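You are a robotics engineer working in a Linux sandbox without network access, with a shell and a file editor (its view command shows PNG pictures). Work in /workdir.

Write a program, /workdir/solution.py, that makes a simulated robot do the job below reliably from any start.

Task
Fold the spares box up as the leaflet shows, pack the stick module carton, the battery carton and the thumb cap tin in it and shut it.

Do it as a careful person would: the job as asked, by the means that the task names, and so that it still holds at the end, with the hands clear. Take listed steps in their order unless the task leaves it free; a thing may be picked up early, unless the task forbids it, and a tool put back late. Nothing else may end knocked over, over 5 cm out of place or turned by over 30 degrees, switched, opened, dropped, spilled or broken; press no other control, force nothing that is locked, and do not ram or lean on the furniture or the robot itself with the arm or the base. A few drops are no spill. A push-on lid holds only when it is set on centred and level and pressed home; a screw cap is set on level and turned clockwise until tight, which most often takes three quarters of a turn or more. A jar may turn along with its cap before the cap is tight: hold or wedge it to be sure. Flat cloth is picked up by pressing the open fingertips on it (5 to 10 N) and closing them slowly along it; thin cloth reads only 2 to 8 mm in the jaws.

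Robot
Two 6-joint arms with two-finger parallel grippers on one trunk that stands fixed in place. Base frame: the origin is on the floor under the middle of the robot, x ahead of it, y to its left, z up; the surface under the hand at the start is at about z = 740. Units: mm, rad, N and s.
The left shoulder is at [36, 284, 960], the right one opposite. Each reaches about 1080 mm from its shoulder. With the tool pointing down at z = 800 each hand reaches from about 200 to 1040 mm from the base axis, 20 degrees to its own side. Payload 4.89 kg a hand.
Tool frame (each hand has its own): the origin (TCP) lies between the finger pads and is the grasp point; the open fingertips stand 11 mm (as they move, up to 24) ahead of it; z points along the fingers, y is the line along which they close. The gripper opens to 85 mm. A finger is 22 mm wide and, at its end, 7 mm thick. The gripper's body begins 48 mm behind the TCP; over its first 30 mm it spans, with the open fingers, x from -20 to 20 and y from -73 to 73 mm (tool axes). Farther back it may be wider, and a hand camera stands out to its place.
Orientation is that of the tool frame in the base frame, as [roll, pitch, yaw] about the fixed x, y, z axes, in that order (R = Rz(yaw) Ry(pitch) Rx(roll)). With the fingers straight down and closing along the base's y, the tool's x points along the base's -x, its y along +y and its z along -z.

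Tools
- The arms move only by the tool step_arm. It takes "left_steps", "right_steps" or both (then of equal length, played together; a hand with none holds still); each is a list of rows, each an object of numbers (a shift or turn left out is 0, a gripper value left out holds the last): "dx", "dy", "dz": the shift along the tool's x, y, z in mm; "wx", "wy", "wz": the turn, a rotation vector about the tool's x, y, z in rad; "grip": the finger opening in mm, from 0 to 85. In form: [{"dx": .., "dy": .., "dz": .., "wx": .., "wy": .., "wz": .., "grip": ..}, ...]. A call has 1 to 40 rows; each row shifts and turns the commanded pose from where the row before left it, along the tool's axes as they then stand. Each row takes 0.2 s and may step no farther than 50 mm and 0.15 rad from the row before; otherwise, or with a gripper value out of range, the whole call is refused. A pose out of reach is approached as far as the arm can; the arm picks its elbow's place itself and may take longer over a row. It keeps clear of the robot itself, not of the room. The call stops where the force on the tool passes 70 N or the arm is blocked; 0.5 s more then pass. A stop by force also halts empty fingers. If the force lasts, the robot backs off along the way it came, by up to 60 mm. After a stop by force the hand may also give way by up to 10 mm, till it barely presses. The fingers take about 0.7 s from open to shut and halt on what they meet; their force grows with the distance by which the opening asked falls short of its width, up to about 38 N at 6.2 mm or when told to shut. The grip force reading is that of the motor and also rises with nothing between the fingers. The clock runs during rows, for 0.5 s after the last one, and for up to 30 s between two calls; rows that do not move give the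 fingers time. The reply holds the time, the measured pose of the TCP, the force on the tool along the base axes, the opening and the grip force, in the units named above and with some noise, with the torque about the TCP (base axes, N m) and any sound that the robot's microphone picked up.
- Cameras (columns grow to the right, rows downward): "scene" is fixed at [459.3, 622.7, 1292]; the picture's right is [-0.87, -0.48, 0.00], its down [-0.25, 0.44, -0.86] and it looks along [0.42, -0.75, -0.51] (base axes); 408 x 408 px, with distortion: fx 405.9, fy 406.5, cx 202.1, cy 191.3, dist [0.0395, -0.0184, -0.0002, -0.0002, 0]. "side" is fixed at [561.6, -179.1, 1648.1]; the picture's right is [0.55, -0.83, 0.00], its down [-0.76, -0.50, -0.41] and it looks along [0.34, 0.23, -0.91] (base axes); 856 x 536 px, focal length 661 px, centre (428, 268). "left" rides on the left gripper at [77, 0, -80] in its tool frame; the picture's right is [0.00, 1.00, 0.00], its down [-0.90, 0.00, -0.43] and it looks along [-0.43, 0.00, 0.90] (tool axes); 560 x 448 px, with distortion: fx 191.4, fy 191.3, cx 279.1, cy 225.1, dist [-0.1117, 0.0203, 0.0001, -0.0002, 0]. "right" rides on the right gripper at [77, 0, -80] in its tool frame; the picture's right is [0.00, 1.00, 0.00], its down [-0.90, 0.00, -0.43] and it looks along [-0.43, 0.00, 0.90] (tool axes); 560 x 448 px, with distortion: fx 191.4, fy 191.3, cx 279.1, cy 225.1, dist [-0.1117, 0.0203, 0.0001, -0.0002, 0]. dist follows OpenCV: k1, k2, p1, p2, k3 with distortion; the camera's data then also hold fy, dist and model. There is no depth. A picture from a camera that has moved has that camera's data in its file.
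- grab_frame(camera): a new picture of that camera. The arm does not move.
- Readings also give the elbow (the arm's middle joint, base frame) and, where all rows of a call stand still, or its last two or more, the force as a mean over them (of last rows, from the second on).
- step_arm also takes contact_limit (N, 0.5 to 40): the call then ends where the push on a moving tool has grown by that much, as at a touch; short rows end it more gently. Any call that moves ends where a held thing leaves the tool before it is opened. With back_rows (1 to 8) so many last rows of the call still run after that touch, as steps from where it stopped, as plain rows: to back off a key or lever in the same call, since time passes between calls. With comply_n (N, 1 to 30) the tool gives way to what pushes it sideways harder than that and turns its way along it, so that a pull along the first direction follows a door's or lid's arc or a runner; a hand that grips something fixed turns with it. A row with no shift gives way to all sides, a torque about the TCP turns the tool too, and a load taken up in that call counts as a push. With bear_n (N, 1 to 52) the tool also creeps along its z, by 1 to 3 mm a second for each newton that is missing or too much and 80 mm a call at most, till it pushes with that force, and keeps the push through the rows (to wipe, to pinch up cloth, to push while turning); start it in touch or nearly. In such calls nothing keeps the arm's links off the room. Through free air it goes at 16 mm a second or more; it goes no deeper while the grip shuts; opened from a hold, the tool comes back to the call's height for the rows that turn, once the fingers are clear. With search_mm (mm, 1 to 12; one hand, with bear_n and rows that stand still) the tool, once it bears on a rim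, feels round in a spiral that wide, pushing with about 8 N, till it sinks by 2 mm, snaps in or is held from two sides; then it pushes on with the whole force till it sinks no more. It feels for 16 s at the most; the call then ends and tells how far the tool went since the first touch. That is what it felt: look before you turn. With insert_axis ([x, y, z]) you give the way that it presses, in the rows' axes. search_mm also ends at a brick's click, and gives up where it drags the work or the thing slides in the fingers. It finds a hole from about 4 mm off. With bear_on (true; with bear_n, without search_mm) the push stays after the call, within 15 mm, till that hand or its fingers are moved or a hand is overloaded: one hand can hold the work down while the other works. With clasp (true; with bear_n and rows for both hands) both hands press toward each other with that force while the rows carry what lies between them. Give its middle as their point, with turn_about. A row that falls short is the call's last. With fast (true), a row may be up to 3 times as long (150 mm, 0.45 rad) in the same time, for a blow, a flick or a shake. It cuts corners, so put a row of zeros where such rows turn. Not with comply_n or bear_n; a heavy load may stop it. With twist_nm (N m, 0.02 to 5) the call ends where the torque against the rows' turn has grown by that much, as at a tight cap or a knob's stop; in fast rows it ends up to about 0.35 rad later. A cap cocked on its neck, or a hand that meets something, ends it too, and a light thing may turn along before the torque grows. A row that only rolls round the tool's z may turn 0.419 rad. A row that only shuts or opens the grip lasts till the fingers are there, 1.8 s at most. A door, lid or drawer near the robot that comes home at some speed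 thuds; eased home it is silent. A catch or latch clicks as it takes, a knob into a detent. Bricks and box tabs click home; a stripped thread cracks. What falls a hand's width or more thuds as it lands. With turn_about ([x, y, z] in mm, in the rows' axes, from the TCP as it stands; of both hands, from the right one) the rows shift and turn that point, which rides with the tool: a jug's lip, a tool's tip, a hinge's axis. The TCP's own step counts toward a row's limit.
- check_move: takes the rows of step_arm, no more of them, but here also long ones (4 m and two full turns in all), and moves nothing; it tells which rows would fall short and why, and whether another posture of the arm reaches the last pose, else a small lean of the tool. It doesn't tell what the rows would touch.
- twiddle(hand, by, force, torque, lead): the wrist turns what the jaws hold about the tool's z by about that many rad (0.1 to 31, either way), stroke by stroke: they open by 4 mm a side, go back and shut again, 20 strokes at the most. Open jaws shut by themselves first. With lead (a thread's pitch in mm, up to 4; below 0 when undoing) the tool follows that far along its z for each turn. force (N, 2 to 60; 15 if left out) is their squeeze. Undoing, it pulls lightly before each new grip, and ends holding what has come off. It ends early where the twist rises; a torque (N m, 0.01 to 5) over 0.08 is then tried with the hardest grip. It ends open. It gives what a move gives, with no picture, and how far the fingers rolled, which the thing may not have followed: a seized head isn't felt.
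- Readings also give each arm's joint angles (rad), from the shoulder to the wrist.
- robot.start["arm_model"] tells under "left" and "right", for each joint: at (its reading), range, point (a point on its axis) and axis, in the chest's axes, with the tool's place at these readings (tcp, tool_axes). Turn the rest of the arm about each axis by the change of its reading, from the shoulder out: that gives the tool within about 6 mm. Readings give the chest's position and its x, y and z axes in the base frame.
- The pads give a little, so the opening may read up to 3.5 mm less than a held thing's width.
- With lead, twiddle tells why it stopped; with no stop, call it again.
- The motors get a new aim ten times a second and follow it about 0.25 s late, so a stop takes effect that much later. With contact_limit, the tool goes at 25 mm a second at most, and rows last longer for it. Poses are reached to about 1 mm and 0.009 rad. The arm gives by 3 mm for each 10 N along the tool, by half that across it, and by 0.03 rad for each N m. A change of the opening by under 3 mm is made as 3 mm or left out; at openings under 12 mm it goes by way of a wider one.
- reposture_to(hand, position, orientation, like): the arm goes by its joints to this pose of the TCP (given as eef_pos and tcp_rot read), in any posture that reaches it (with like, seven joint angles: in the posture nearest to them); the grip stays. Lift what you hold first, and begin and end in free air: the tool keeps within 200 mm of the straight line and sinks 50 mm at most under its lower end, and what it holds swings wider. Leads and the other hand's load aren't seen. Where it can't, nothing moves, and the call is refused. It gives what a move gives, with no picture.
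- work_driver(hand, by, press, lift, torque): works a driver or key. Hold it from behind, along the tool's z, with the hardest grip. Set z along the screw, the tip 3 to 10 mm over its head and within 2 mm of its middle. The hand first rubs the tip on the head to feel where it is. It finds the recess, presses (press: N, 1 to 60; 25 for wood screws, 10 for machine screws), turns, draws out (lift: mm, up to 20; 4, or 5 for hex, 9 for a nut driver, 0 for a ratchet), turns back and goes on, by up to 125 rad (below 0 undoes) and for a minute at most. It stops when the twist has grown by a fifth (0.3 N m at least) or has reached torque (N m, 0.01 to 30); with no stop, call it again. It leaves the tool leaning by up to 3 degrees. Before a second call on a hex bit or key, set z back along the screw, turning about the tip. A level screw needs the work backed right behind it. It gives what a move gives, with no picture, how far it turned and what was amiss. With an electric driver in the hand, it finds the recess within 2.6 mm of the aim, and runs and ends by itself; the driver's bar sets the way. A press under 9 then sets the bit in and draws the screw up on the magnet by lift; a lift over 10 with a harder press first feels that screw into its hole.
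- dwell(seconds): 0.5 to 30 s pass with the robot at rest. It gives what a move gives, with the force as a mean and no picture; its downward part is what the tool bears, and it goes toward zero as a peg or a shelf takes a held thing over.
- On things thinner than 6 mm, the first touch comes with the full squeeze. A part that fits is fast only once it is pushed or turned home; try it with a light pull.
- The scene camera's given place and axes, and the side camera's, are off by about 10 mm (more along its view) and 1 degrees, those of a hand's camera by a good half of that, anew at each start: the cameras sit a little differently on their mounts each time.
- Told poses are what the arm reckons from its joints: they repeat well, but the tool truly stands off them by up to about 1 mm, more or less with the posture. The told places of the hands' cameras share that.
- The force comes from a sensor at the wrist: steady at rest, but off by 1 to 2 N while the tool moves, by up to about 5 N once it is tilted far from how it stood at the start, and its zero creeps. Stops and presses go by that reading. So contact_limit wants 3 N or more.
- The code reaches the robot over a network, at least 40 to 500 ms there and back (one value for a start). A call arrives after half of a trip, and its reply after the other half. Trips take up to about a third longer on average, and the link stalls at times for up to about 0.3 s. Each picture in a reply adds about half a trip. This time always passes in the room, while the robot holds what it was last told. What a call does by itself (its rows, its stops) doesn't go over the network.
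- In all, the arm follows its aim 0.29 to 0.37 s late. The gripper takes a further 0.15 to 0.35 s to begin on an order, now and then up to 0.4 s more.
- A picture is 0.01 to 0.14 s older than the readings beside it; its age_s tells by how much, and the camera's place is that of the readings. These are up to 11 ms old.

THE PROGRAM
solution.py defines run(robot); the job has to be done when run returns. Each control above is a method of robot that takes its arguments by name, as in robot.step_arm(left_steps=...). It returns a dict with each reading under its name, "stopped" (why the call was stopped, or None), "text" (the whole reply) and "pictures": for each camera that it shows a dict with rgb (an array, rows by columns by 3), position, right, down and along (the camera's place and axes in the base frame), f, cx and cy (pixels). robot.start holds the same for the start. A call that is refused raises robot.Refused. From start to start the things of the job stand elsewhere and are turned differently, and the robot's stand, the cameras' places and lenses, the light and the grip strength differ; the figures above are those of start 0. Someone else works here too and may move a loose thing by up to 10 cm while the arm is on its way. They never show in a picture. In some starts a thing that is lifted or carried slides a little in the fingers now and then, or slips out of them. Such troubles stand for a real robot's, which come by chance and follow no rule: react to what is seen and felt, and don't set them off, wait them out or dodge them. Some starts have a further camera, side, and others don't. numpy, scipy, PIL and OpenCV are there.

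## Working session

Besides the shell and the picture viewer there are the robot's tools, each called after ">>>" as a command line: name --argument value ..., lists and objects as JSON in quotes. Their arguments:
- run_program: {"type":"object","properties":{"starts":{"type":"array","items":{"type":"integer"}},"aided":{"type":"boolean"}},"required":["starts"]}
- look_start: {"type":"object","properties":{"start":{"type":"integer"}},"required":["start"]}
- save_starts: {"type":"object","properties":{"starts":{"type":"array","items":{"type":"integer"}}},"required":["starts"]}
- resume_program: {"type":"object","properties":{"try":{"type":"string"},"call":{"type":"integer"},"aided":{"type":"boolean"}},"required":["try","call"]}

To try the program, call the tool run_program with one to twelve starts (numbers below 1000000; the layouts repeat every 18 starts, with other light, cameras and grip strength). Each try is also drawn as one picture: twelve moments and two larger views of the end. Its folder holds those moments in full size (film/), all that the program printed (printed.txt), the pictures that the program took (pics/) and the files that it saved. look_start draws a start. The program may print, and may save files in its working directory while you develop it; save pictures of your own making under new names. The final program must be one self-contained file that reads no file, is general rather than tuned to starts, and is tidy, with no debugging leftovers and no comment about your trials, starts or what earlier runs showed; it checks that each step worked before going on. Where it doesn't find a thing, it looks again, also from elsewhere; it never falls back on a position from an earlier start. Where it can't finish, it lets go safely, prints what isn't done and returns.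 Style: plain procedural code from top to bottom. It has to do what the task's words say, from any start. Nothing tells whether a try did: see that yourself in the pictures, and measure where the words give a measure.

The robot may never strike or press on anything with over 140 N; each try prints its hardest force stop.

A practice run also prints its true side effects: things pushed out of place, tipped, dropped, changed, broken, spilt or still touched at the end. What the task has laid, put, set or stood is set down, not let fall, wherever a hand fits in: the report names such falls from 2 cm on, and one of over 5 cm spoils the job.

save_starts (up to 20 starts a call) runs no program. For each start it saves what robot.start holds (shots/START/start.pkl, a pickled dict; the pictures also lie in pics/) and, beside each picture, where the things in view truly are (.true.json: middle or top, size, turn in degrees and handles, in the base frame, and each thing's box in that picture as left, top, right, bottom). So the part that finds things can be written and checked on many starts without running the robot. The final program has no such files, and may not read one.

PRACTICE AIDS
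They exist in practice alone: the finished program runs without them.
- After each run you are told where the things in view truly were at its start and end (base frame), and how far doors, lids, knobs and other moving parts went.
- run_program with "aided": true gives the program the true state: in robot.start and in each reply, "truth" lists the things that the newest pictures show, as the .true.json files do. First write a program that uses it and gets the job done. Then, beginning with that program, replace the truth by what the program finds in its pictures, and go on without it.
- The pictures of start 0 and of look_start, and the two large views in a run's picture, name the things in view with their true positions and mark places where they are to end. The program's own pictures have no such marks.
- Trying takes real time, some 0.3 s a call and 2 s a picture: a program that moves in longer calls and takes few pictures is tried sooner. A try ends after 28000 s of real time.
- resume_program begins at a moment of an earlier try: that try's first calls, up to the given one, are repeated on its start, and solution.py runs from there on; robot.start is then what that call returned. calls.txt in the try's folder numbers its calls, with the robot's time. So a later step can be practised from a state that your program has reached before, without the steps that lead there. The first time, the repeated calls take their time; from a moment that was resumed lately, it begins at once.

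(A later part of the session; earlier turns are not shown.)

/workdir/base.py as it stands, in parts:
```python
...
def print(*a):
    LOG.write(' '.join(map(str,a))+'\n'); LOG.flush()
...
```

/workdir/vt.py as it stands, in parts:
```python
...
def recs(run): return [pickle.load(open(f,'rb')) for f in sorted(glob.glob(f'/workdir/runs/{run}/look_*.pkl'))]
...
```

```bash
cd /workdir && cat src/d_fold.py
```

```text
# ---------------------------------------------------------------- folding

def look_from(s, u=0, grip=None):
    """Takes a hand over its own side of the box and measures the box around u."""
    go(s, [raised(s, 110), aim((u + 55, 75 * s, 125), DOWN, grip)] + [aim((u + 55, 75 * s, 125), DOWN)] * 2)
    measure_box(s)


def box_is_at(place, within=5):
    return np.abs(place[:2] - S.box[:2]).max() < within and abs(wrap(place[2] - S.box[2])) < 2


def drag_blank(place):
    """Slides the flat blank to a place under two fingertips."""
    for _ in range(7):
        if box_is_at(place):
            return
        spot = {s: np.array([20.0, 108 * s, 0]) for s in BOTH}
        move({s: [raised(s, 60), aim(spot[s] + (0, 0, 60), DOWN, 0), aim(spot[s] + (0, 0, 5), DOWN, 0)]
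              for s in BOTH})
        move({s: [aim(spot[s] + (-1, 0, -3), DOWN, 0)] for s in BOTH}, speed=25)
        paths = {}
        for s in BOTH:
            gap = np.r_[place[:2], S.table] + rot("z", place[2]) @ spot[s] - to_base(spot[s])
            gap *= 1.08 + 2.5 / max(np.linalg.norm(gap), 2.5)
            paths[s] = [(S.aim[s][0] + gap, rot("z", wrap(place[2] - S.box[2])) @ S.aim[s][1], 0)]
        move(paths, speed=30, turn=0.25)
        S.box = np.array(place, float)
        move({s: [raised(s, 50), aim((55, 130 * s, 125), DOWN, 0)] for s in BOTH})
        find_box()
    raise RuntimeError("the blank could not be slid to the table's edge")


def hold_down(s, u, v):
    """Pins a flat panel to the table with the closed fingers."""
    axes, edge = rot("x", -15 * s) @ sideways(s), fingertip(x=11)
    go(s, [raised(s, 95), aim((u, v, 75), axes, 0, edge), aim((u, v, 6), axes, 0, edge)])
    bear_down(s, 35)


def let_go_of_panel(holder):
    step_aside(-holder)
    lift_off(holder)
    step_aside(holder)


def on_flap(flap, out, z, width, lean, up=0):
    """The waypoint with the outer finger's pad at a distance out from a flap's hinge."""
    place = np.r_[flap.hinge + flap.outward * out, z]
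    return aim(place, leaning(flap.outward, lean) @ flap.axes, width, fingertip(width, pad=flap.pad, up=up))


def lift_flap(s, flap):
    """Feels for the edge of a flat flap and levers it up to 45 degrees.

    Returns the felt offset of the hinge and the felt height of the table.
    """
    def at(out, z):
        return on_flap(flap, out, z, 85, 3)

    length, pad = flap.length, fingertip(85, pad=flap.pad)
    go(s, [raised(s, 80), at(length + 6, 50)])
    for _ in range(5):
        go(s, [at(length + 6, 12)] + [at(length + 6, 3)] * 3, settle=True)
        zero = force(s)
        push(s, (0, 0, -1), 4, zero, 4, 10)
        z = where(s, pad)[2]
        go(s, [at(length + 6, z - 1.2)])
        felt = push(s, np.r_[-flap.outward, 0], 13, zero, 9, 17)
        if felt < 9:
            go(s, [shifted(s, (0, 0, 8))])
            continue
        edge = (where(s, pad)[:2] - flap.hinge) @ flap.outward
        aimed = (to_box(S.aim[s][0] + S.aim[s][1] @ pad)[:2] - flap.hinge) @ flap.outward
        offset, z = edge + 1.6 - length, z - 0.4
        radius = aimed - offset
        go(s, [at(offset + radius * cos(a), z + radius * sin(a))
               for a in (3, 6, 10, 14, 18, 23, 28, 33, 39, 45, 45)], speed=25)
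        if np.linalg.norm(force(s) - zero) > 5:
            go(s, [at(offset + (length + 4) * cos(45), z + (length + 4) * sin(45)),
                   at(offset + length + 6, z + 25)], speed=60)
            return offset, z
        go(s, [at(length + 6, z + length * sin(45))])
    return 0, 0


def flap_edge(flap, angle, radius):
    """Where a flap's outer face lies at this angle and radius: out from the hinge, and height."""
    return radius * ray(angle) + CARD / 2 * (ray(angle - 90) + (0, 1))


def stand_flap(s, flap, angle, width, lean):
    """Pushes a flap from its present angle to upright with the pad, and returns the felt offsets."""
    offsets = np.array(lift_flap(s, flap) if angle < 14 else (0, 0))

    def at(place):
        return on_flap(flap, *(offsets + place), width, lean, 9)

    start = max(12, flap_edge(flap, angle - 8, flap.length)[1])
    clear = flap.length + 10
    over = [raised(s, 80), at((clear, 60))] if angle >= 14 else []
    go(s, over + [at((clear, start + 4))] * 2 + [at((clear - 2, start))], speed=60)
    go(s, [at(flap_edge(flap, a, flap.length) - (lead, 0))
           for a, lead in ((16, 1), (24, 2.5), (32, 3), (40, 3), (50, 2), (62, 1), (75, 0), (87, 0))
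           if a > angle - 10], speed=40)
    return offsets


def overfold(s, flap, angle, top):
    """Folds a flap far past upright, so that it springs back to about upright."""
    offsets = stand_flap(s, flap, angle, 30, 15)

    def at(place):
        return on_flap(flap, *(offsets + place), 30, 15, 9)

    def face(a):
        return at(flap_edge(flap, a, flap.length - 9))

    go(s, [at(flap_edge(flap, 90, flap.length))] + [face(a) for a in np.linspace(105, top, 5)], speed=40)
    call("dwell", seconds=4)
    go(s, [face(top - 20), face(top - 45), face(top - 70),
           at((18, flap.length - 5)), at((18, flap.length + 25))], speed=80)


def crease_pair(name, u, hinge, length, top, least):
    """Overfolds the left and the right one of a pair of flaps, each held down by the other hand."""
    for s in BOTH:
        flap = SimpleNamespace(hinge=np.array([u, s * hinge]), outward=np.array([0.0, s]),
                               length=length, axes=DOWN, pad=s)
        hold_down(-s, u * 0.93 + 5, -s * (hinge - 26.5))
        look_from(s, u * 0.8)
        for attempt in range(4):
            if S.fold[name, s] >= least:
                break
            if attempt == 3:
                raise RuntimeError(f"the {HAND[s]} {name} does not stand")
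            overfold(s, flap, S.fold[name, s], top + attempt)
            S.fold[name, s] = 0.56 * top
            look_from(s, u * 0.8)
        let_go_of_panel(-s)


def fold_ear(s, end):
    """Swings an ear in and squeezes it toward its side wall; it springs back to square."""
    def at(beyond, inside, z=14, width=42):
        place = (end * (EAR_HINGE + beyond), s * (SIDE_HINGE - inside), z)
        return aim(place, DOWN, width, fingertip(width, pad=-s))

    go(s, [raised(s, 95), at(34, -34, 70), at(34, -34)])
    go(s, [at(34, 5), at(28, 20), at(16, 28), at(-5, 29), at(-30, 28)], speed=50)
    go(s, [at(-36, 27, width=32), at(-39, 25.75, width=27)], speed=25)
    call("dwell", seconds=4)
    go(s, [at(-39, 33)] * 3, speed=30)
    go(s, [at(-25, 32), at(0, 32), at(18, 30), at(18, 30, 70)], speed=60)


def fold_ears():
    for s in BOTH:
        hold_down(-s, 5, -s * 55)
        look_from(s)
        for name, end in (("front ear", -1), ("back ear", 1)):
            for attempt in range(4):
                if S.fold[name, s] >= 80:
                    break
                if attempt == 3:
                    raise RuntimeError(f"the {HAND[s]} {name} does not stay in")
                fold_ear(s, end)
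                S.fold[name, s] = 88
                look_from(s)
        if s == 1:
            let_go_of_panel(-s)


def brace(s):
    """Pins the floor with one finger while the other holds the side wall upright."""
    axes, pad = backwards(20), fingertip(76, x=11, pad=-s)
    go(s, [raised(s, 110), aim((30, 140 * s, 110), sideways(s), 76), aim((25, 103 * s, 75), axes, 76, pad)])
    go(s, [aim((25, 103 * s, 8), axes, 76, pad), aim((25, s * (SIDE_HINGE + CARD / 2), 8), axes, 76, pad)],
       speed=60)
    bear_down(s, 50)


def front_ray(angle):
    return ray(180 - angle)


def roll_front(s):
    """Raises the overhanging front panel from below and rolls it over the ears into the tray."""
    hinge = np.array([FRONT_HINGE, CARD / 2])

    def at(place, lean, x, up=0):
        axes = rot("x", -s * np.interp(lean, [0, 30], [18, 0])) @ rot("y", -lean) @ DOWN
        return aim((place[0], 22 * s, place[1]), axes, 0, (x, 7 * s, reach(0) - up))

    def on_inner(wall, roll, lean, radius):
        corner = hinge + front_ray(wall) * FRONT_HEIGHT + front_ray(wall + min(0.7 * roll, 90)) * TOP_WIDTH
        slant = max(180 - wall - roll - lean, 0)
        lift = CARD / 2 + min(22 * cos(slant), INNER_HEIGHT - radius) * sin(slant) / cos(slant)
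        return at(corner + front_ray(wall + roll) * radius + front_ray(wall + roll - 90) * lift, lean, 11)

    go(s, [raised(s, 110, 0), aim((-120, 150 * s, 90), DOWN, 0), at((-172, 70), 35, -11, 14)]
       + [at((-168, 0), 35, -11, 14)] * 3, settle=True)
    go(s, [at(hinge + front_ray(a) * r, 35, -11, 14)
           for a, r in ((0, 92), (5, 90), (15, 89), (30, 88), (45, 87), (60, 86))]
       + [at(hinge + front_ray(78) * 78, 38, -11), on_inner(84, 16, 45, 21), on_inner(89, 26, 50, 28),
          on_inner(90, 45, 52, 32)], speed=50)
    zero = force(s)
    for stage in (((62, 42), (80, 28)), ((95, 14), (110, 4)), ((125, 0), (140, -2)), ((155, -4), (170, -5)),
                  ((180, -5),), ((188, -5),)):
        go(s, [on_inner(90, roll, lean, 30) for roll, lean in stage for _ in range(2)], speed=25)
        if np.linalg.norm(force(s) - zero) > (25 if stage[0][0] < 180 else 14):
            break
    call("dwell", seconds=6)
    go(s, [shifted(s, (14, 0, 0))], speed=30)
    lift_off(s, 60)


def pinch_front(s):
    """Closes the rolled front wall between the fingers, with the tabs over their slots."""
    def at(wall, radius, lean, width, gap=0):
        place = (FRONT_HINGE, CARD / 2) + front_ray(wall) * radius + front_ray(wall - 90) * (CARD / 2 + gap)
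        return aim((place[0], 45 * s, place[1]), rot("y", -lean) @ sideways(s), width, fingertip(width, pad=-s))

    go(s, [raised(s, 110, 72), aim((-130, 90 * s, 110), sideways(s), 72), at(48, 78, 46, 72, 7),
           at(48, 16, 46, 72, 7)])
    go(s, [at(60, 14, 48, 72), at(75, 14, 50, 72), at(90, 14, 52, 68)], speed=40)
    for lean, width in ((52, 61), (48, 54), (44, 50), (40, 46), (35, 42), (28, 36), (20, 29), (12, 22), (6, 16),
                        (0, 12)):
        go(s, [at(90, 13, lean, width)] * 3, speed=40)
        if opening(s) > width + 4:
            return False
    go(s, [aim((-58.4, 45 * s, 11), sideways(s), 0, fingertip(9))] * 5)
    return 7 < opening(s) < 11.5


def slide_box(s, place):
    """Slides the box, which this hand pinches, to a place."""
    position, axes = S.aim[s]
    arm, path = to_box(position), []
    change = np.r_[place[:2] - S.box[:2], wrap(place[2] - S.box[2])]
    for part in np.linspace(0, 1, 2 + int(abs(change[2]) / 15))[1:]:
        x, y, yaw = S.box + part * change
        path.append((np.r_[x, y, S.table] + rot("z", yaw) @ arm, rot("z", part * change[2]) @ axes, None))
    go(s, path + path[-1:] * 2, speed=60, turn=0.4)
    S.box = S.box + change


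def press_tabs_home(s):
    """Presses the wall top until the tabs click in, while the other hand lets go of the wall."""
    axes, edge = rot("x", -15 * s) @ sideways(s), fingertip(x=11)
    go(s, [raised(s, 110, 0), aim((-57, 52 * s, 85), axes, 0, edge), aim((-57, 52 * s, 52), axes, 0, edge)])
    bear_down(s, 30)
    wait(-s, 5, 30)
    bear_down(s, 46)
    call("dwell", seconds=2)
    home = where(s, edge)[2] < RIM + 1.2
    lift_off(-s, 60)
    lift_off(s, 30)
    step_aside(-s, 110)
    step_aside(s, 110)
    return home


def lock_front(work):
    """Rolls the front wall over the ears and clicks its tabs into the floor."""
    for attempt in range(3):
        if attempt:
            hold_down(1, 5, 55)
            look_from(-1)
        brace(-1)
        lift_off(1)
        step_aside(1)
        if S.fold["front", 0] < 25:
            roll_front(1)
        pinched = pinch_front(1)
        if not pinched:
            wait(1, 5, 66)
            go(1, [shifted(1, (-25, 0, 10)), shifted(1, (-45, 0, 70))], speed=60)
            step_aside(1, 110)
        lift_off(-1, 60)
        go(-1, [aim((20, -160, 85), sideways(-1))])
        if pinched:
            slide_box(1, work + (52, 0, 0))
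            pinched = press_tabs_home(-1)
        S.fold.update(LOCKED if pinched else ROLLED)
        look_from(-1)
        if pinched and S.fold["front", 0] > 80:
            return
        carry_box(-1, work)
    raise RuntimeError("the front wall's tabs are not locked")


def grip_side(s):
    """Pinches the top of a side wall."""
    place = np.array([-15, SIDE_HINGE * s, 29])
    go(s, [raised(s, 110, 24), aim(place + (0, 0, 50), DOWN, 24), aim(place, DOWN, 24)])
    wait(s, 4, 0)


def free_side(s):
    wait(s, 3, 24)
    go(s, [raised(s, 110)])


def carry_box(s, place):
    """Slides the tray to a place by a side wall."""
    for _ in range(4):
        grip_side(s)
        slide_box(s, place)
        free_side(s)
        look_at_tray(s)
        if box_is_at(place, 8):
            return
    raise RuntimeError("the box could not be slid to its place")


def look_at_tray(s):
    go(s, [raised(s, 110)] + [aim((20, 60 * s, 135), DOWN)] * 3)
    measure_box(s)


def look_at_lid(s):
    go(s, [raised(s, 110), aim((0, 130 * s, 265), DOWN, None, LENS)]
       + [aim((45, 110 * s, 265), rot("y", -12) @ DOWN, None, LENS)] * 3)
    measure_box(s)


def on_lid(back, lid, radius, above=CARD / 2):
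    """The place (u, z) on the lid's outer face at these fold angles."""
    return (BACK_HINGE, CARD / 2) + BACK_HEIGHT * ray(back) + radius * ray(back + lid) + above * ray(back + lid - 90)


def raise_back():
    """Creases the lid flap, pinches it and swings the lid and the back wall up by it.

    The flap is folded no farther than square: its spring is what holds the lid shut.
    """
    flap = SimpleNamespace(hinge=np.array([TUCK_HINGE, 30]), outward=np.array([1.0, 0]),
                           length=TUCK_LENGTH, axes=sideways(1), pad=1)

    def at(angle, width, back_off=0, ahead=0):
        lean = 0.85 * angle
        place = on_lid(angle, 0, LID_LENGTH + 0.15 * min(angle, 10), 0) + (18 + back_off) * ray(lean + 90)
        axes = rot("y", -lean) @ rot("x", -min(angle / 2, 10)) @ sideways(1)
        return aim((place[0] + ahead, 30, place[1]), axes, width, fingertip(width))

    for _ in range(3):
        hold_down(-1, 135, -50)
        look_from(1, 140)
        stand_flap(1, flap, S.fold["flap", 0], 60, 3)
        go(1, [at(0, 40, ahead=-15), at(0, 20, ahead=-6), at(0, 12, ahead=-2)], speed=25)
        go(1, [at(0, 0)] * 4)
        lift_off(-1)
        step_aside(-1)
        if opening(1) > 1.2:
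            grip_side(-1)
            go(1, [at(a, 0) for a in (10, 25, 40, 55, 70, 82, 91, 98)], speed=60)
            call("dwell", seconds=4)
            go(1, [at(a, 0) for a in (85, 72, 60)], speed=80)
            wait(1, 2, 45)
            go(1, [at(60, 45, 50)])
            S.fold.update({("back", 0): 45, ("flap", 0): 50})
        step_aside(1, 210)
        free_side(-1)
        look_at_lid(-1)
        if S.fold["back", 0] > 25:
            return
    raise RuntimeError("the back wall is not raised")


def shut_lid():
    """Swings the lid down with the left hand while the right one steers its flap in."""
    lean, width = 34, 66
    axes, pad = rot("y", lean) @ sideways(1), fingertip(width, pad=-1)

    def behind(place):
        return aim((place[0], 0, place[1]), axes, width, pad - (0, 7, 0))

    def astride(ajar):
        """One finger is on the lid, the other one behind the back wall."""
        ahead = width * cos(lean) - 3.5
        return aim((BACK_HINGE - ahead, 0, BACK_HEIGHT + CARD + ahead * sin(ajar) / cos(ajar)), axes, width, pad)

    def in_front(u, z, tilt=0, x=-11):
        return aim((u, 0, z), rot("y", -tilt) @ DOWN, 0, fingertip(x=x))

    # The right hand holds the box by the outer edge of the wall top.
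    hold = [in_front(-64, RIM + 3.6, 30, -4)] + [in_front(-61.8, RIM - 5.4, 30, -4)] * 3
    go(-1, [raised(-1, 110, 0), in_front(-90, 85, 30, -4), hold[0]])
    go(-1, hold, speed=25)

    # The left hand swings the back wall upright and the lid over, wings first.
    back, lid = S.fold["back", 0], S.fold["lid", 0]
    start = on_lid(back, lid, 96, 16)
    go(1, [raised(1, 210), behind((start[0] + 25, 190)), behind(start + (15, 35)), behind(start)])
    go(1, [behind(on_lid(a, max(lid, 5), 99)) for a in (48, 62, 75, 88) if a > back], speed=60)
    go(1, [behind(on_lid(89, a, r)) for a, r in ((12, 96), (25, 88), (35, 80), (46, 72), (56, 64)) if a > lid]
       + [astride(28), astride(24)], speed=40)
    call("dwell", seconds=3)

    # The right hand pushes the flap's edge in behind the wall and guides it down.
    go(-1, [in_front(-63, RIM + 5.6, 30), in_front(-72, RIM + 4.6, 22), in_front(-80, RIM + 2.6)], speed=40)
    go(-1, [in_front(u, RIM + 2.6) for u in (-70, -64, -57, -50, -50)], speed=15)
    zero = force(1)
    go(1, [astride(ajar) for ajar in (18, 12, 6, 6)], speed=15)
    entered = (force(1) - zero)[2] < 7
    if entered:
        go(-1, [in_front(-62, RIM + 4.6), in_front(-95, 70, 15)], speed=40)
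        go(1, [shifted(1, (6, 0, 5)), shifted(1, (10, 0, 45))], speed=40)
        go(1, [aim((-20, 0, RIM + 30), sideways(1), 0)] * 3)
        go(1, [aim((-20, 0, RIM + 0.5), sideways(1), 0)] * 2, speed=20)
        call("dwell", seconds=4)
        go(1, [shifted(1, (0, 0, 15))], speed=20)
        S.fold.update(SHUT)
    else:
        go(1, [astride(25)], speed=20)
        go(-1, [in_front(-80, RIM + 2.6), in_front(-72, RIM + 4.6, 22)] + hold, speed=40)
        go(1, [behind(on_lid(*pose)) for pose in ((89, 56, 64), (85, 46, 80), (45, 40, 99))], speed=60)
        S.fold.update({("back", 0): 50, ("lid", 0): 42})
        lift_off(-1, 30)
    go(1, [shifted(1, (50, 0, 40)), aim((190, 0, 170), sideways(1), 0)])


def turn_and_shut(place):
    """Turns the box side-on to the robot, so that the arms work from its front and back, and shuts it."""
    step_aside(1, 210, 280)
    go(1, [(np.r_[place[:2] + (30, 280), S.table + 210], DOWN, 0)])
    for _ in range(4):
        if not box_is_at(place, 15):
            carry_box(-1, place)
        shut_lid()
        go(-1, [raised(-1, 110)] + [aim((-170, 0, 150), rot("y", -25) @ DOWN, None, LENS)] * 3)
        measure_box(-1)
        if S.fold["back", 0] > 80 and abs(S.fold["back", 0] + S.fold["lid", 0] - 180) < 4:
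            return
    raise RuntimeError("the lid does not stay shut")
```

```bash
cd /workdir && cat src/e_pack.py src/dev_truth.py src/dev_cheat.py
```

```text
# ---------------------------------------------------------------- packing

def item_place(name):
    """The middle of an item's underside, in the box's frame."""
    u, v, _ = to_box(np.r_[S.item[name][:2], 0])
    return np.array([u, v, CARD if abs(u) < 62 and abs(v) < 87 else 0])


def hand_for(name):
    return 1 if item_place(name)[1] > 0 else -1


def find_items(names):
    """Looks for items from both sides of the box, and from other places while one is missing."""
    missing = set(names)
    for u, v, height, lean in ((60, 170, 280, 25), (150, 230, 300, 15), (-20, 130, 300, 0), (110, 120, 330, 35)):
        for s in BOTH:
            step_aside(s, 150)
        move({s: [aim((u, v * s, height), rot("y", -lean) @ DOWN, 0, LENS)] * 3 for s in BOTH})
        for s in BOTH:
            missing -= set(see_items(s, sorted(missing)))
        if not missing:
            return
    raise RuntimeError("the " + " and the ".join(sorted(missing)) + " could not be found")


def grasp_at(s, name, lean):
    """The tool's axes and the span between the fingers for taking an item with this lean."""
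    x, y, yaw = S.item[name]
    length, width, _ = ITEMS[name].size
    bearing = np.degrees(np.arctan2(y - s * SHOULDER[1], x - SHOULDER[0]))
    if ITEMS[name].round:
        turn, span = bearing if lean else S.box[2] - 90 * s, length
    elif not lean:
        turn, span = wrap(yaw - 90 + 55 * s, 180) - 55 * s, length
    elif abs(wrap(yaw - 90 - bearing, 180)) < 50:
        turn, span = bearing + wrap(yaw - 90 - bearing, 180), length
    else:
        turn, span = bearing + wrap(yaw - bearing, 180), width
    return rot("z", turn - S.box[2]) @ rot("y", -lean) @ DOWN, span


def least_lean(s, name):
    """The smallest lean of the tool at which the arm reaches an item with something to spare."""
    for lean, spare in ((0, 20), (15, 15), (25, 8), (32, 3), (40, 0)):
        if reaches(s, aim(item_place(name) + (spare, 0, 8), grasp_at(s, name, lean)[0])):
            return lean
    raise RuntimeError(f"the {name} is out of reach")


def via_lane(s, goal, height):
    """Waypoints to a goal by way of the lane beside the box, with the TCP at this height there."""
    above, axes, _ = raised(s, height)
    start, end = to_box(above), to_box(goal[0])
    lane = s * max(s * start[1], s * end[1], 175)
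    return [(above, axes, None), (to_base((min(start[0], 250), lane, start[2])), axes, None),
            (to_base((min(end[0], 250), lane, max(end[2], height))), goal[1], goal[2]), goal]


def pick(name):
    """Takes an item, looking at it again just before; returns the grasp."""
    for _ in range(6):
        s = hand_for(name)
        step_aside(-s, 110, 230)
        lean, expected = least_lean(s, name), item_place(name)

        def at(back):
            axes, span = grasp_at(s, name, lean)
            room = 12 if expected[2] else 24
            return aim(item_place(name) + (0, 0, 8) - back * axes[:, 2], axes, span + room, fingertip(span))

        go(s, via_lane(s, at(85), 120) + [at(85)] * 2)
        if not see_items(s, [name]):
            find_items([name])
            continue
        if np.linalg.norm(item_place(name) - expected) > 12:
            continue
        axes, span = grasp_at(s, name, lean)
        go(s, [at(60), at(28), at(28)], speed=80)
        if go(s, [at(0)], contact_limit=7) == "done":
            wait(s, 4, span - 8)
            if -5 < opening(s) - span < 3:
                S.carried = name
                grasp = SimpleNamespace(hand=s, axes=axes, lean=lean, span=span, point=fingertip(span))
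                if go(s, [shifted(s, (0, 0, 28))] * 2, speed=60) == "done" and holds(grasp):
                    return grasp
                S.carried = None
        wait(s, 3, span + 20)
        go(s, [raised(s, 100)])
        see_items(s, [name])
    raise RuntimeError(f"the {name} could not be picked up")


def holds(grasp):
    return opening(grasp.hand) > grasp.span - 5


def set_down(grasp, u, v, floor, axes):
    """Lowers the held item until it touches, and lets go if that is about where the floor is."""
    s = grasp.hand
    go(s, [aim((u, v, floor + 17), axes, None, grasp.point)], speed=45, contact_limit=6)
    go(s, [aim((u, v, floor - 2), axes, None, grasp.point)], speed=10, contact_limit=3.5)
    landed = where(s, grasp.point)[2] < floor + 18
    if landed:
        S.carried = None
        wait(s, 3, grasp.span + 12)
        go(s, [shifted(s, -60 * axes[:, 2])], speed=80)
    return landed


def free_spot(s, name):
    """A place beside the box that is clear of the other items and of the folding."""
    others = [item_place(other) for other in S.item if other != name]
    spots = [np.array([u, v * s, 0]) for u, v in ((200, 190), (170, 190), (225, 190), (140, 205), (110, 212))]
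    return max(spots, key=lambda spot: min([90] + [np.linalg.norm(spot - other) for other in others]))


def park(name, grasp):
    """Sets the held item down beside the box, where an upright hand can take it."""
    s = grasp.hand
    u, v, _ = free_spot(s, name)
    goal = aim((u, v, 36), grasp.axes, None, grasp.point)
    if go(s, via_lane(s, goal, goal[0][2] - S.table), speed=100) == "done" and holds(grasp):
        set_down(grasp, u, v, 0, grasp.axes)
        S.item[name][:2] = to_base((u, v, 0))[:2]
    S.carried = None
    go(s, [raised(s, 110, grasp.span + 20)])
    if not see_items(s, [name]):
        find_items([name])


def make_room():
    """Moves the items that lie in the way of the folding, or far off, to the side of the box."""
    find_items(ITEMS)
    for name in ITEMS:
        for attempt in range(4):
            u, v, _ = item_place(name)
            if (u > 300 or abs(v) > 165) and least_lean(hand_for(name), name) == 0:
                break
            if attempt == 3:
                raise RuntimeError(f"the {name} could not be moved beside the box")
            park(name, pick(name))
    for s in BOTH:
        step_aside(s, 120, 175)
    move({s: [aim((40, 175 * s, 120), DOWN)] for s in BOTH})


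def is_packed(name):
    return np.abs(item_place(name)[:2] - ITEMS[name].slot).max() < 7


def pack(name):
    """Puts an item in its place in the box and looks whether it lies there."""
    u, v = ITEMS[name].slot
    for _ in range(5):
        grasp = pick(name)
        s = grasp.hand
        if grasp.lean:
            park(name, grasp)
            continue

        def at(across, height):
            return aim((u, across, height + 8), sideways(s), None, grasp.point)

        if item_place(name)[2]:
            path = [raised(s, 85)]
        else:
            path = via_lane(s, at(175 * s, 28), 54) + [at(135 * s, 28), at(128 * s, 58)]
        if go(s, path + [at(v, 58)] * 3, speed=100) == "done":
            measure_box(s)
            if go(s, [at(v, 55)] * 2, speed=40) == "done" and holds(grasp):
                if set_down(grasp, u, v, CARD, sideways(s)):
                    S.item[name] = np.r_[to_base((u, v, 0))[:2], S.box[2]]
                else:
                    go(s, [at(v, 70), at(175 * s, 70)], speed=80)
                    grasp.axes = sideways(s)
                    park(name, grasp)
        S.carried = None
        go(s, [raised(s, 110, grasp.span + 12), at(v, 95), at(v, 95)])
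        if not see_items(s, [name]):
            find_items([name])
        if is_packed(name):
            return
    raise RuntimeError(f"the {name} is not in its place in the box")


# ---- dev: logging + truth
import pickle, time
np.set_printoptions(suppress=True)
LOG=open('log.txt','w')
def log(*a): LOG.write(' '.join(map(str,a))+'\n'); LOG.flush()
D=SimpleNamespace(T={},seen=[],n=0,recs=[])
KEY={'left side':('side',1),'right side':('side',-1),'left front ear':('front ear',1),'right front ear':('front ear',-1),'left back ear':('back ear',1),'right back ear':('back ear',-1),'front wall':('front',0),'wall top':('top',0),'inner wall':('inner',0),'back wall':('back',0),'lid':('lid',0),'left lid wing':('wing',1),'right lid wing':('wing',-1),'lid flap':('flap',0)}
SH={'left side':'Ls','right side':'Rs','left front ear':'Lfe','right front ear':'Rfe','left back ear':'Lbe','right back ear':'Rbe','front wall':'fw','wall top':'wt','inner wall':'iw','back wall':'bw','lid':'lid','left lid wing':'Lw','right lid wing':'Rw','lid flap':'tk'}
PIV={'spares box':(0,0),'front wall':(-61.7,0),'back wall':(61.8,0),'left side':(0,86.4),'right side':(0,-86.4)}
def note(r):
    if 'truth' not in r: return
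    for t in r['truth']: D.T[t['name'].replace('spares box ','')]=t
    D.seen=[t['name'].replace('spares box ','') for t in r['truth']]
def true_box():
    b=D.T['spares box']; A=[];Q=[]
    for n,p in PIV.items():
        if n in D.seen: A.append(p); Q.append(D.T[n].get('pivot',D.T[n]['centre'])[:2])
    if not A: A=[(0,0)]; Q=[b['centre'][:2]]
    A=np.array(A,float);Q=np.array(Q,float); a=A-A.mean(0); q=Q-Q.mean(0); y0=b['yaw']+90
    y=np.degrees(np.arctan2((a[:,0]*q[:,1]-a[:,1]*q[:,0]).sum(),(a*q).sum())) if len(A)>2 else y0
    y=y0+float(np.clip(wrap(y-y0),-.5,.5))
    return np.r_[Q.mean(0)-rot('z',y)[:2,:2]@A.mean(0),wrap(y)]
def true_fold(): return {KEY[n]:D.T[n]['now'] for n in KEY if n in D.seen}
def state(tag=''):
    o=f"[{D.n}] {tag} t={S.now['t']:.0f}"
    if D.T:
        o+=f" box={true_box().round(1).tolist()}/{D.T['spares box']['tilt']} "+' '.join(f"{SH[n]}={D.T[n]['now']:.0f}" for n in SH if n in D.seen and abs(D.T[n]['now'])>0.6)
    if hasattr(S,'box'):
        for s in BOTH: o+=f" |{HAND[s][0]} {where(s,np.zeros(3)).round().astype(int).tolist()} F{force(s).round().astype(int).tolist()} w{opening(s):.1f}"
    log(o.replace(', ',','))
_call=call
def call(name,**kw):
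    r=_call(name,**kw); D.n+=1; note(r)
    if name=='check_move' or name=='grab_frame': return r
    if r['stopped'] and 'as much as was asked' in r['stopped']: return r
    for l in r['text'].split('\n'):
        if not l.startswith(('t:','left_','right_','chest','left joints allow','right joints allow','stops so far')): log(f'   [{D.n}] >',l[:170])
    return r
def balls(p,R,w):
    e=reach(w); k=64+9*w/85; Q=[]
    for y in (-1,1):
        Q+=[(x,y*(w/2+3),e-z,5) for x in (-7,7) for z in (4,14,24,34)]
        Q+=[(0,y*(w/2+14),e-46,14),(0,y*((w/2+14+k-14)/2),(e-46-58)/2,15),(0,y*(k-13),-60,15),(0,y*(k-25),-78,18),(0,y*22,-62,21)]
    Q+=[(0,0,z,r) for z,r in ((-88,38),(-110,45),(-135,45),(-165,43),(-195,43),(-225,47),(-255,47),(-275,45))]
    Q+=[(82,0,-90,24),(60,0,-108,14)]
    Q=np.array(Q,float); return p+Q[:,:3]@R.T,Q[:,3]
_plan=plan_rows
def plan_rows(paths,speed,turn):
    rows,heading=_plan(paths,speed,turn); at={s:[S.aim[s][0].copy(),S.aim[s][1].copy(),opening(s)] for s in BOTH}; m=1e9
    for i in range(len(heading)):
        for s in paths:
            r=rows[s][i]; at[s][0]=at[s][0]+at[s][1]@[r['dx'],r['dy'],r['dz']]; at[s][1]=at[s][1]@Rotation.from_rotvec([r['wx'],r['wy'],r['wz']]).as_matrix(); at[s][2]=r.get('grip',at[s][2])
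        (P,a),(Q,b)=balls(*at[1]),balls(*at[-1]); m=min(m,(np.linalg.norm(P[:,None]-Q[None],axis=2)-a[:,None]-b[None]).min())
    if m<6: log(f'   [{D.n+1}] ! hand gap',round(m,1))
    return rows,heading
def record(s,pic,tag):
    rec=dict(n=D.n,s=s,tag=tag,pic={k:v for k,v in pic.items()},tool={k:measured(k) for k in BOTH},width={k:opening(k) for k in BOTH},
        prior=(getattr(S,'box',np.zeros(3)).copy(),dict(getattr(S,'fold',{}))))
    if D.T: rec.update(box=true_box(),fold=true_fold(),allfold={KEY[n]:D.T[n]['now'] for n in KEY if n in D.T},T={k:D.T[k] for k in D.T if 'carton' in k or 'tin' in k})
    pickle.dump(rec,open(f'look_{D.n:04d}.pkl','wb'))
def traced(*names):
    for n in names:
        def mk(f,n):
            def w(*a,**k):
                r=f(*a,**k); state(n+str([x for x in a if isinstance(x,(int,str))])+('' if r is None else '->'+str(r)[:40].replace('\n',' '))); return r
            return w
        if n in globals(): globals()[n]=mk(globals()[n],n)
D.split=False
_move=move
def move(paths,*a,**k):
    if not D.split or k.get('bear_n'): return _move(paths,*a,**k)
    n=max(len(p) for p in paths.values())
    for i in range(n):
        if i and all(np.allclose(p[min(i,len(p)-1)][0],p[min(i-1,len(p)-1)][0]) for p in paths.values()): continue
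        r=_move({s:[p[min(i,len(p)-1)]]*3 for s,p in paths.items()},*a,**k); state('.')
        if r!='done': return r
    return r
def measure_box(s):
    pic=call('grab_frame',camera=HAND[s])['pictures'][HAND[s]]; record(s,pic,'m')
    S.box=true_box(); S.fold.update(true_fold())
def find_box():
    for s in BOTH: measure_box(s)
def start(robot):
    S.robot=robot; S.now=robot.start; S.aim={s:measured(s) for s in BOTH}; S.table=740.; S.carried=None; note(robot.start)
    S.fold={k:0. for k in KEY.values()}; S.box=true_box(); S.fold.update(true_fold())
def calib_views():
    move({s:[(np.array([620,S.box[1]+s*270,930.]),DOWN,0)] for s in BOTH})
    for s in BOTH:
        for yaw in (0,-75,75):
            axes=rot('z',yaw)@DOWN; c=to_base((25,0,0))+[0,0,175]-axes@[50,0,0]
            go(s,[(c,axes,0)]*3); measure_box(s)
        go(s,[(np.array([620,S.box[1]+s*270,930.]),DOWN,0)])
def see_items(s,names):
    pic=call('grab_frame',camera=HAND[s])['pictures'][HAND[s]]; record(s,pic,'i'); seen=[n for n in names if n in D.seen]
    for n in seen: t=D.T[n]; S.item[n]=np.array([*t['centre'][:2],t['yaw']])
    return seen
traced('measure_box','roll_front','pinch_front','press_tabs_home','brace','slide_box','shut_lid','lift_flap','grip_side','pick','set_down')
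def run(robot):
    start(robot); S.item={}
    move({s:[(np.array([720,30+s*140,970.]),DOWN,0)]*3 for s in BOTH}); find_box(); calib_views()
    work=np.array([635,20 if S.box[1]<150 else 120,0.])
    drag_blank(work); make_room()
    crease_pair('side',0,SIDE_HINGE,SIDE_WIDTH,143,78)
    fold_ears(); lock_front(work); carry_box(-1,work); make_room()
    crease_pair('wing',172,WING_HINGE,WING_WIDTH,143,84)
    raise_back()
    for name in ITEMS: pack(name)
    turn_and_shut(np.array([712,work[1]-10,90.])); state('end')
```

```bash
cd /workdir && cat mont.py dev.py L L4; ls runs | tail -20; ls runs/051_start14 | head -80; ls shots | head -30
```

```text
import sys
from PIL import Image
# usage: mont.py out cols scale files...
out,cols,sc=sys.argv[1],int(sys.argv[2]),float(sys.argv[3]); fs=sys.argv[4:]
ims=[Image.open(f).convert('RGB') for f in fs]
ims=[i.resize((int(i.width*sc),int(i.height*sc)),Image.LANCZOS) for i in ims]
w=max(i.width for i in ims);h=max(i.height for i in ims)
W=Image.new('RGB',(w*cols,h*((len(ims)+cols-1)//cols)))
for k,i in enumerate(ims): W.paste(i,((k%cols)*w,(k//cols)*h))
W.save(out)
import numpy as np, cv2, pickle, json
from PIL import Image
def proj(pic,P):
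    P=np.asarray(P,float); d=P-np.array(pic['position'])
    x=d@np.array(pic['right']); y=d@np.array(pic['down']); z=d@np.array(pic['along'])
    z=np.where(z>1,z,np.nan)
    x=x/z;y=y/z
    k=pic.get('dist',[0,0,0,0,0]); r2=x*x+y*y
    s=1+k[0]*r2+k[1]*r2*r2+k[4]*r2**3
    xd=x*s+2*k[2]*x*y+k[3]*(r2+2*x*x); yd=y*s+k[2]*(r2+2*y*y)+2*k[3]*x*y
    return np.stack([pic['f']*xd+pic['cx'],pic.get('fy',pic['f'])*yd+pic['cy']],-1)
def load(path):
    d=json.load(open(path[:-4]+'.json')); d['rgb']=np.array(Image.open(path).convert('RGB')); return d
def rect(pic,c,yaw,z,u0,u1,v0,v1,s):
    # u up in image, v to the left
    U,V=np.meshgrid(np.arange(u1,u0,-1/s),np.arange(v1,v0,-1/s),indexing='ij')
    a=np.radians(yaw); P=np.stack([c[0]+U*np.cos(a)-V*np.sin(a),c[1]+U*np.sin(a)+V*np.cos(a),np.full_like(U,z)],-1)
    m=np.nan_to_num(proj(pic,P),nan=-1).astype(np.float32)
    return cv2.remap(pic['rgb'],m[...,0],m[...,1],cv2.INTER_CUBIC)
#!/bin/bash
cat $(ls -d /workdir/runs/* | tail -1)/log.txt
#!/bin/bash
/workdir/L | sed 's/[LR]fe=[0-9]* //g; s/[LR]be=[0-9]* //g;s/box=//; s/[LR]s=[0-9]* //g; s/fw=[0-9]* //;s/iw=[0-9]* //;s/wt=[0-9]* //; s/ w0.0//g; s/ t=[0-9]*//' | cut -c1-200
035_start0
036_start0
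037_start0
038_start0
039_start0
040_start0
041_start0
042_start0
043_start0
044_start0
045_start0
046_start2
047_start2
048_start2
049_start2
050_start2
051_start11
051_start14
051_start3
052_start11
calls.txt
film
film.png
log.txt
look_0002.pkl
look_0003.pkl
look_0006.pkl
look_0008.pkl
look_0010.pkl
look_0013.pkl
look_0015.pkl
look_0017.pkl
look_0023.pkl
look_0024.pkl
look_0029.pkl
look_0030.pkl
look_0034.pkl
look_0035.pkl
look_0045.pkl
look_0056.pkl
look_0066.pkl
look_0071.pkl
look_0077.pkl
look_0088.pkl
look_0096.pkl
look_0111.pkl
look_0118.pkl
look_0135.pkl
look_0142.pkl
look_0150.pkl
look_0158.pkl
look_0165.pkl
look_0173.pkl
look_0181.pkl
look_0216.pkl
look_0223.pkl
look_0227.pkl
look_0228.pkl
look_0238.pkl
look_0253.pkl
look_0260.pkl
look_0276.pkl
look_0283.pkl
look_0310.pkl
look_0314.pkl
look_0320.pkl
look_0327.pkl
look_0331.pkl
look_0337.pkl
look_0344.pkl
look_0348.pkl
look_0354.pkl
look_0361.pkl
look_0370.pkl
look_0389.pkl
pics
printed.txt
solution.py
0
1
10
11
12
13
14
15
16
17
2
3
4
5
6
7
8
9
```

View /workdir/start0/pics/000_side.png

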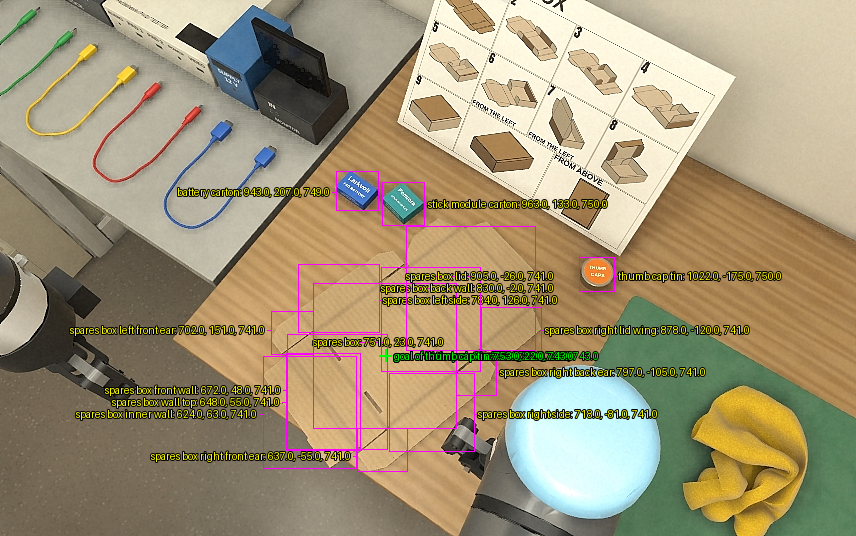

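```bash
cd /workdir && cat > t.py <<'E'
exec(open('vt.py').read())
run=sys.argv[1]; R=recs(run); a,b=int(sys.argv[2]),int(sys.argv[3])
ims=[]
for i,r in list(enumerate(R))[a:b]:
    im=r['pic']['rgb'].copy(); cv2.putText(im,f"{i} n{r['n']} {r['tag']} s{r['s']}",(10,30),0,.9,(255,0,0),2); ims.append(cv2.resize(im,None,fx=.7,fy=.7,interpolation=cv2.INTER_AREA))
while len(ims)%4: ims.append(ims[0]*0)
Image.fromarray(np.vstack([np.hstack(ims[i:i+4]) for i in range(0,len(ims),4)])).save('v/a.png')
print(len(R))
E
python3 t.py 051_start14 8 28
```

```text
51
```

View /workdir/v/a.png

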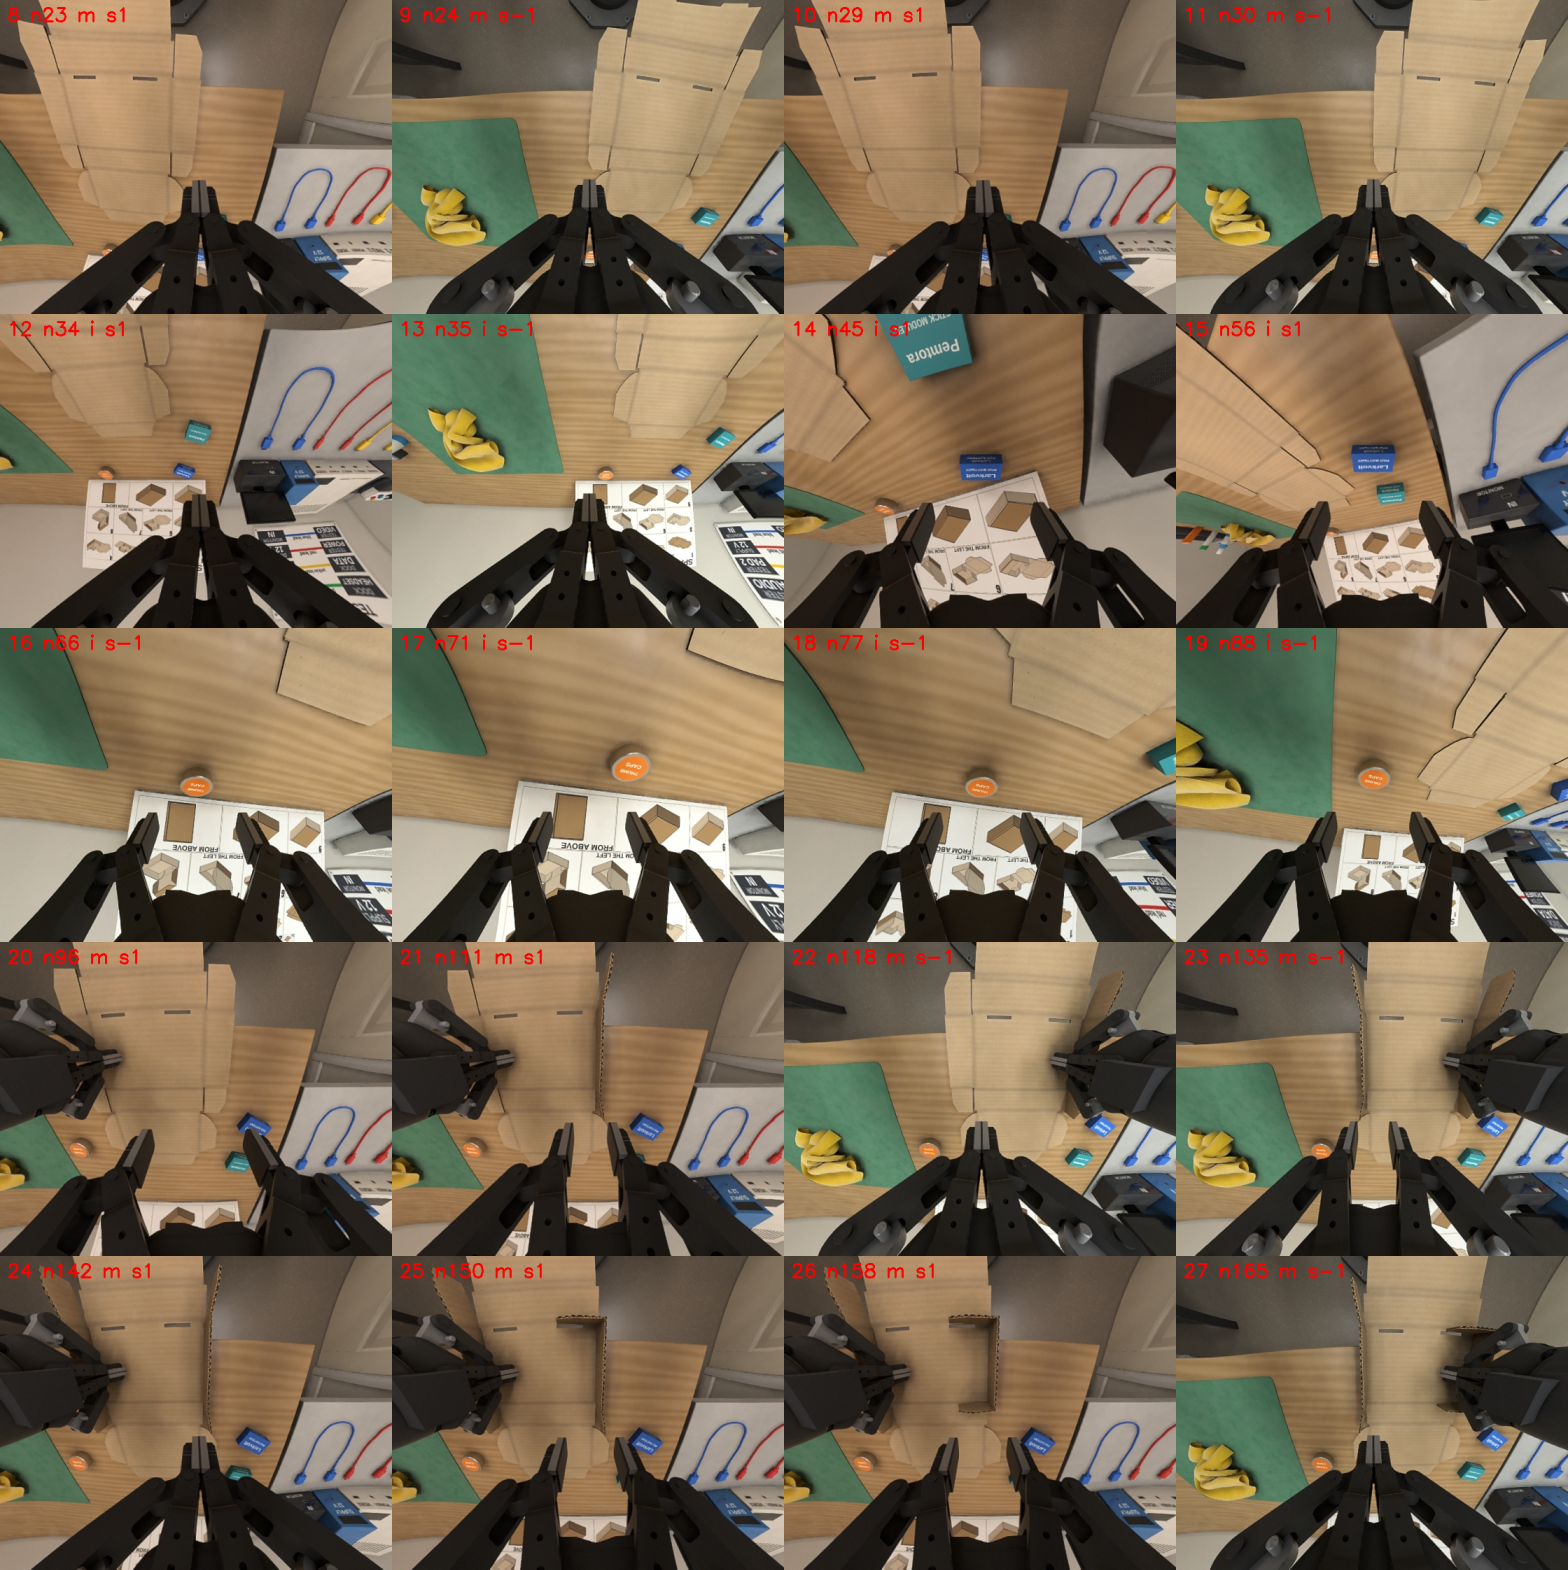

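```bash
cd /workdir && python3 t.py 051_start14 28 52
```

```text
51
```

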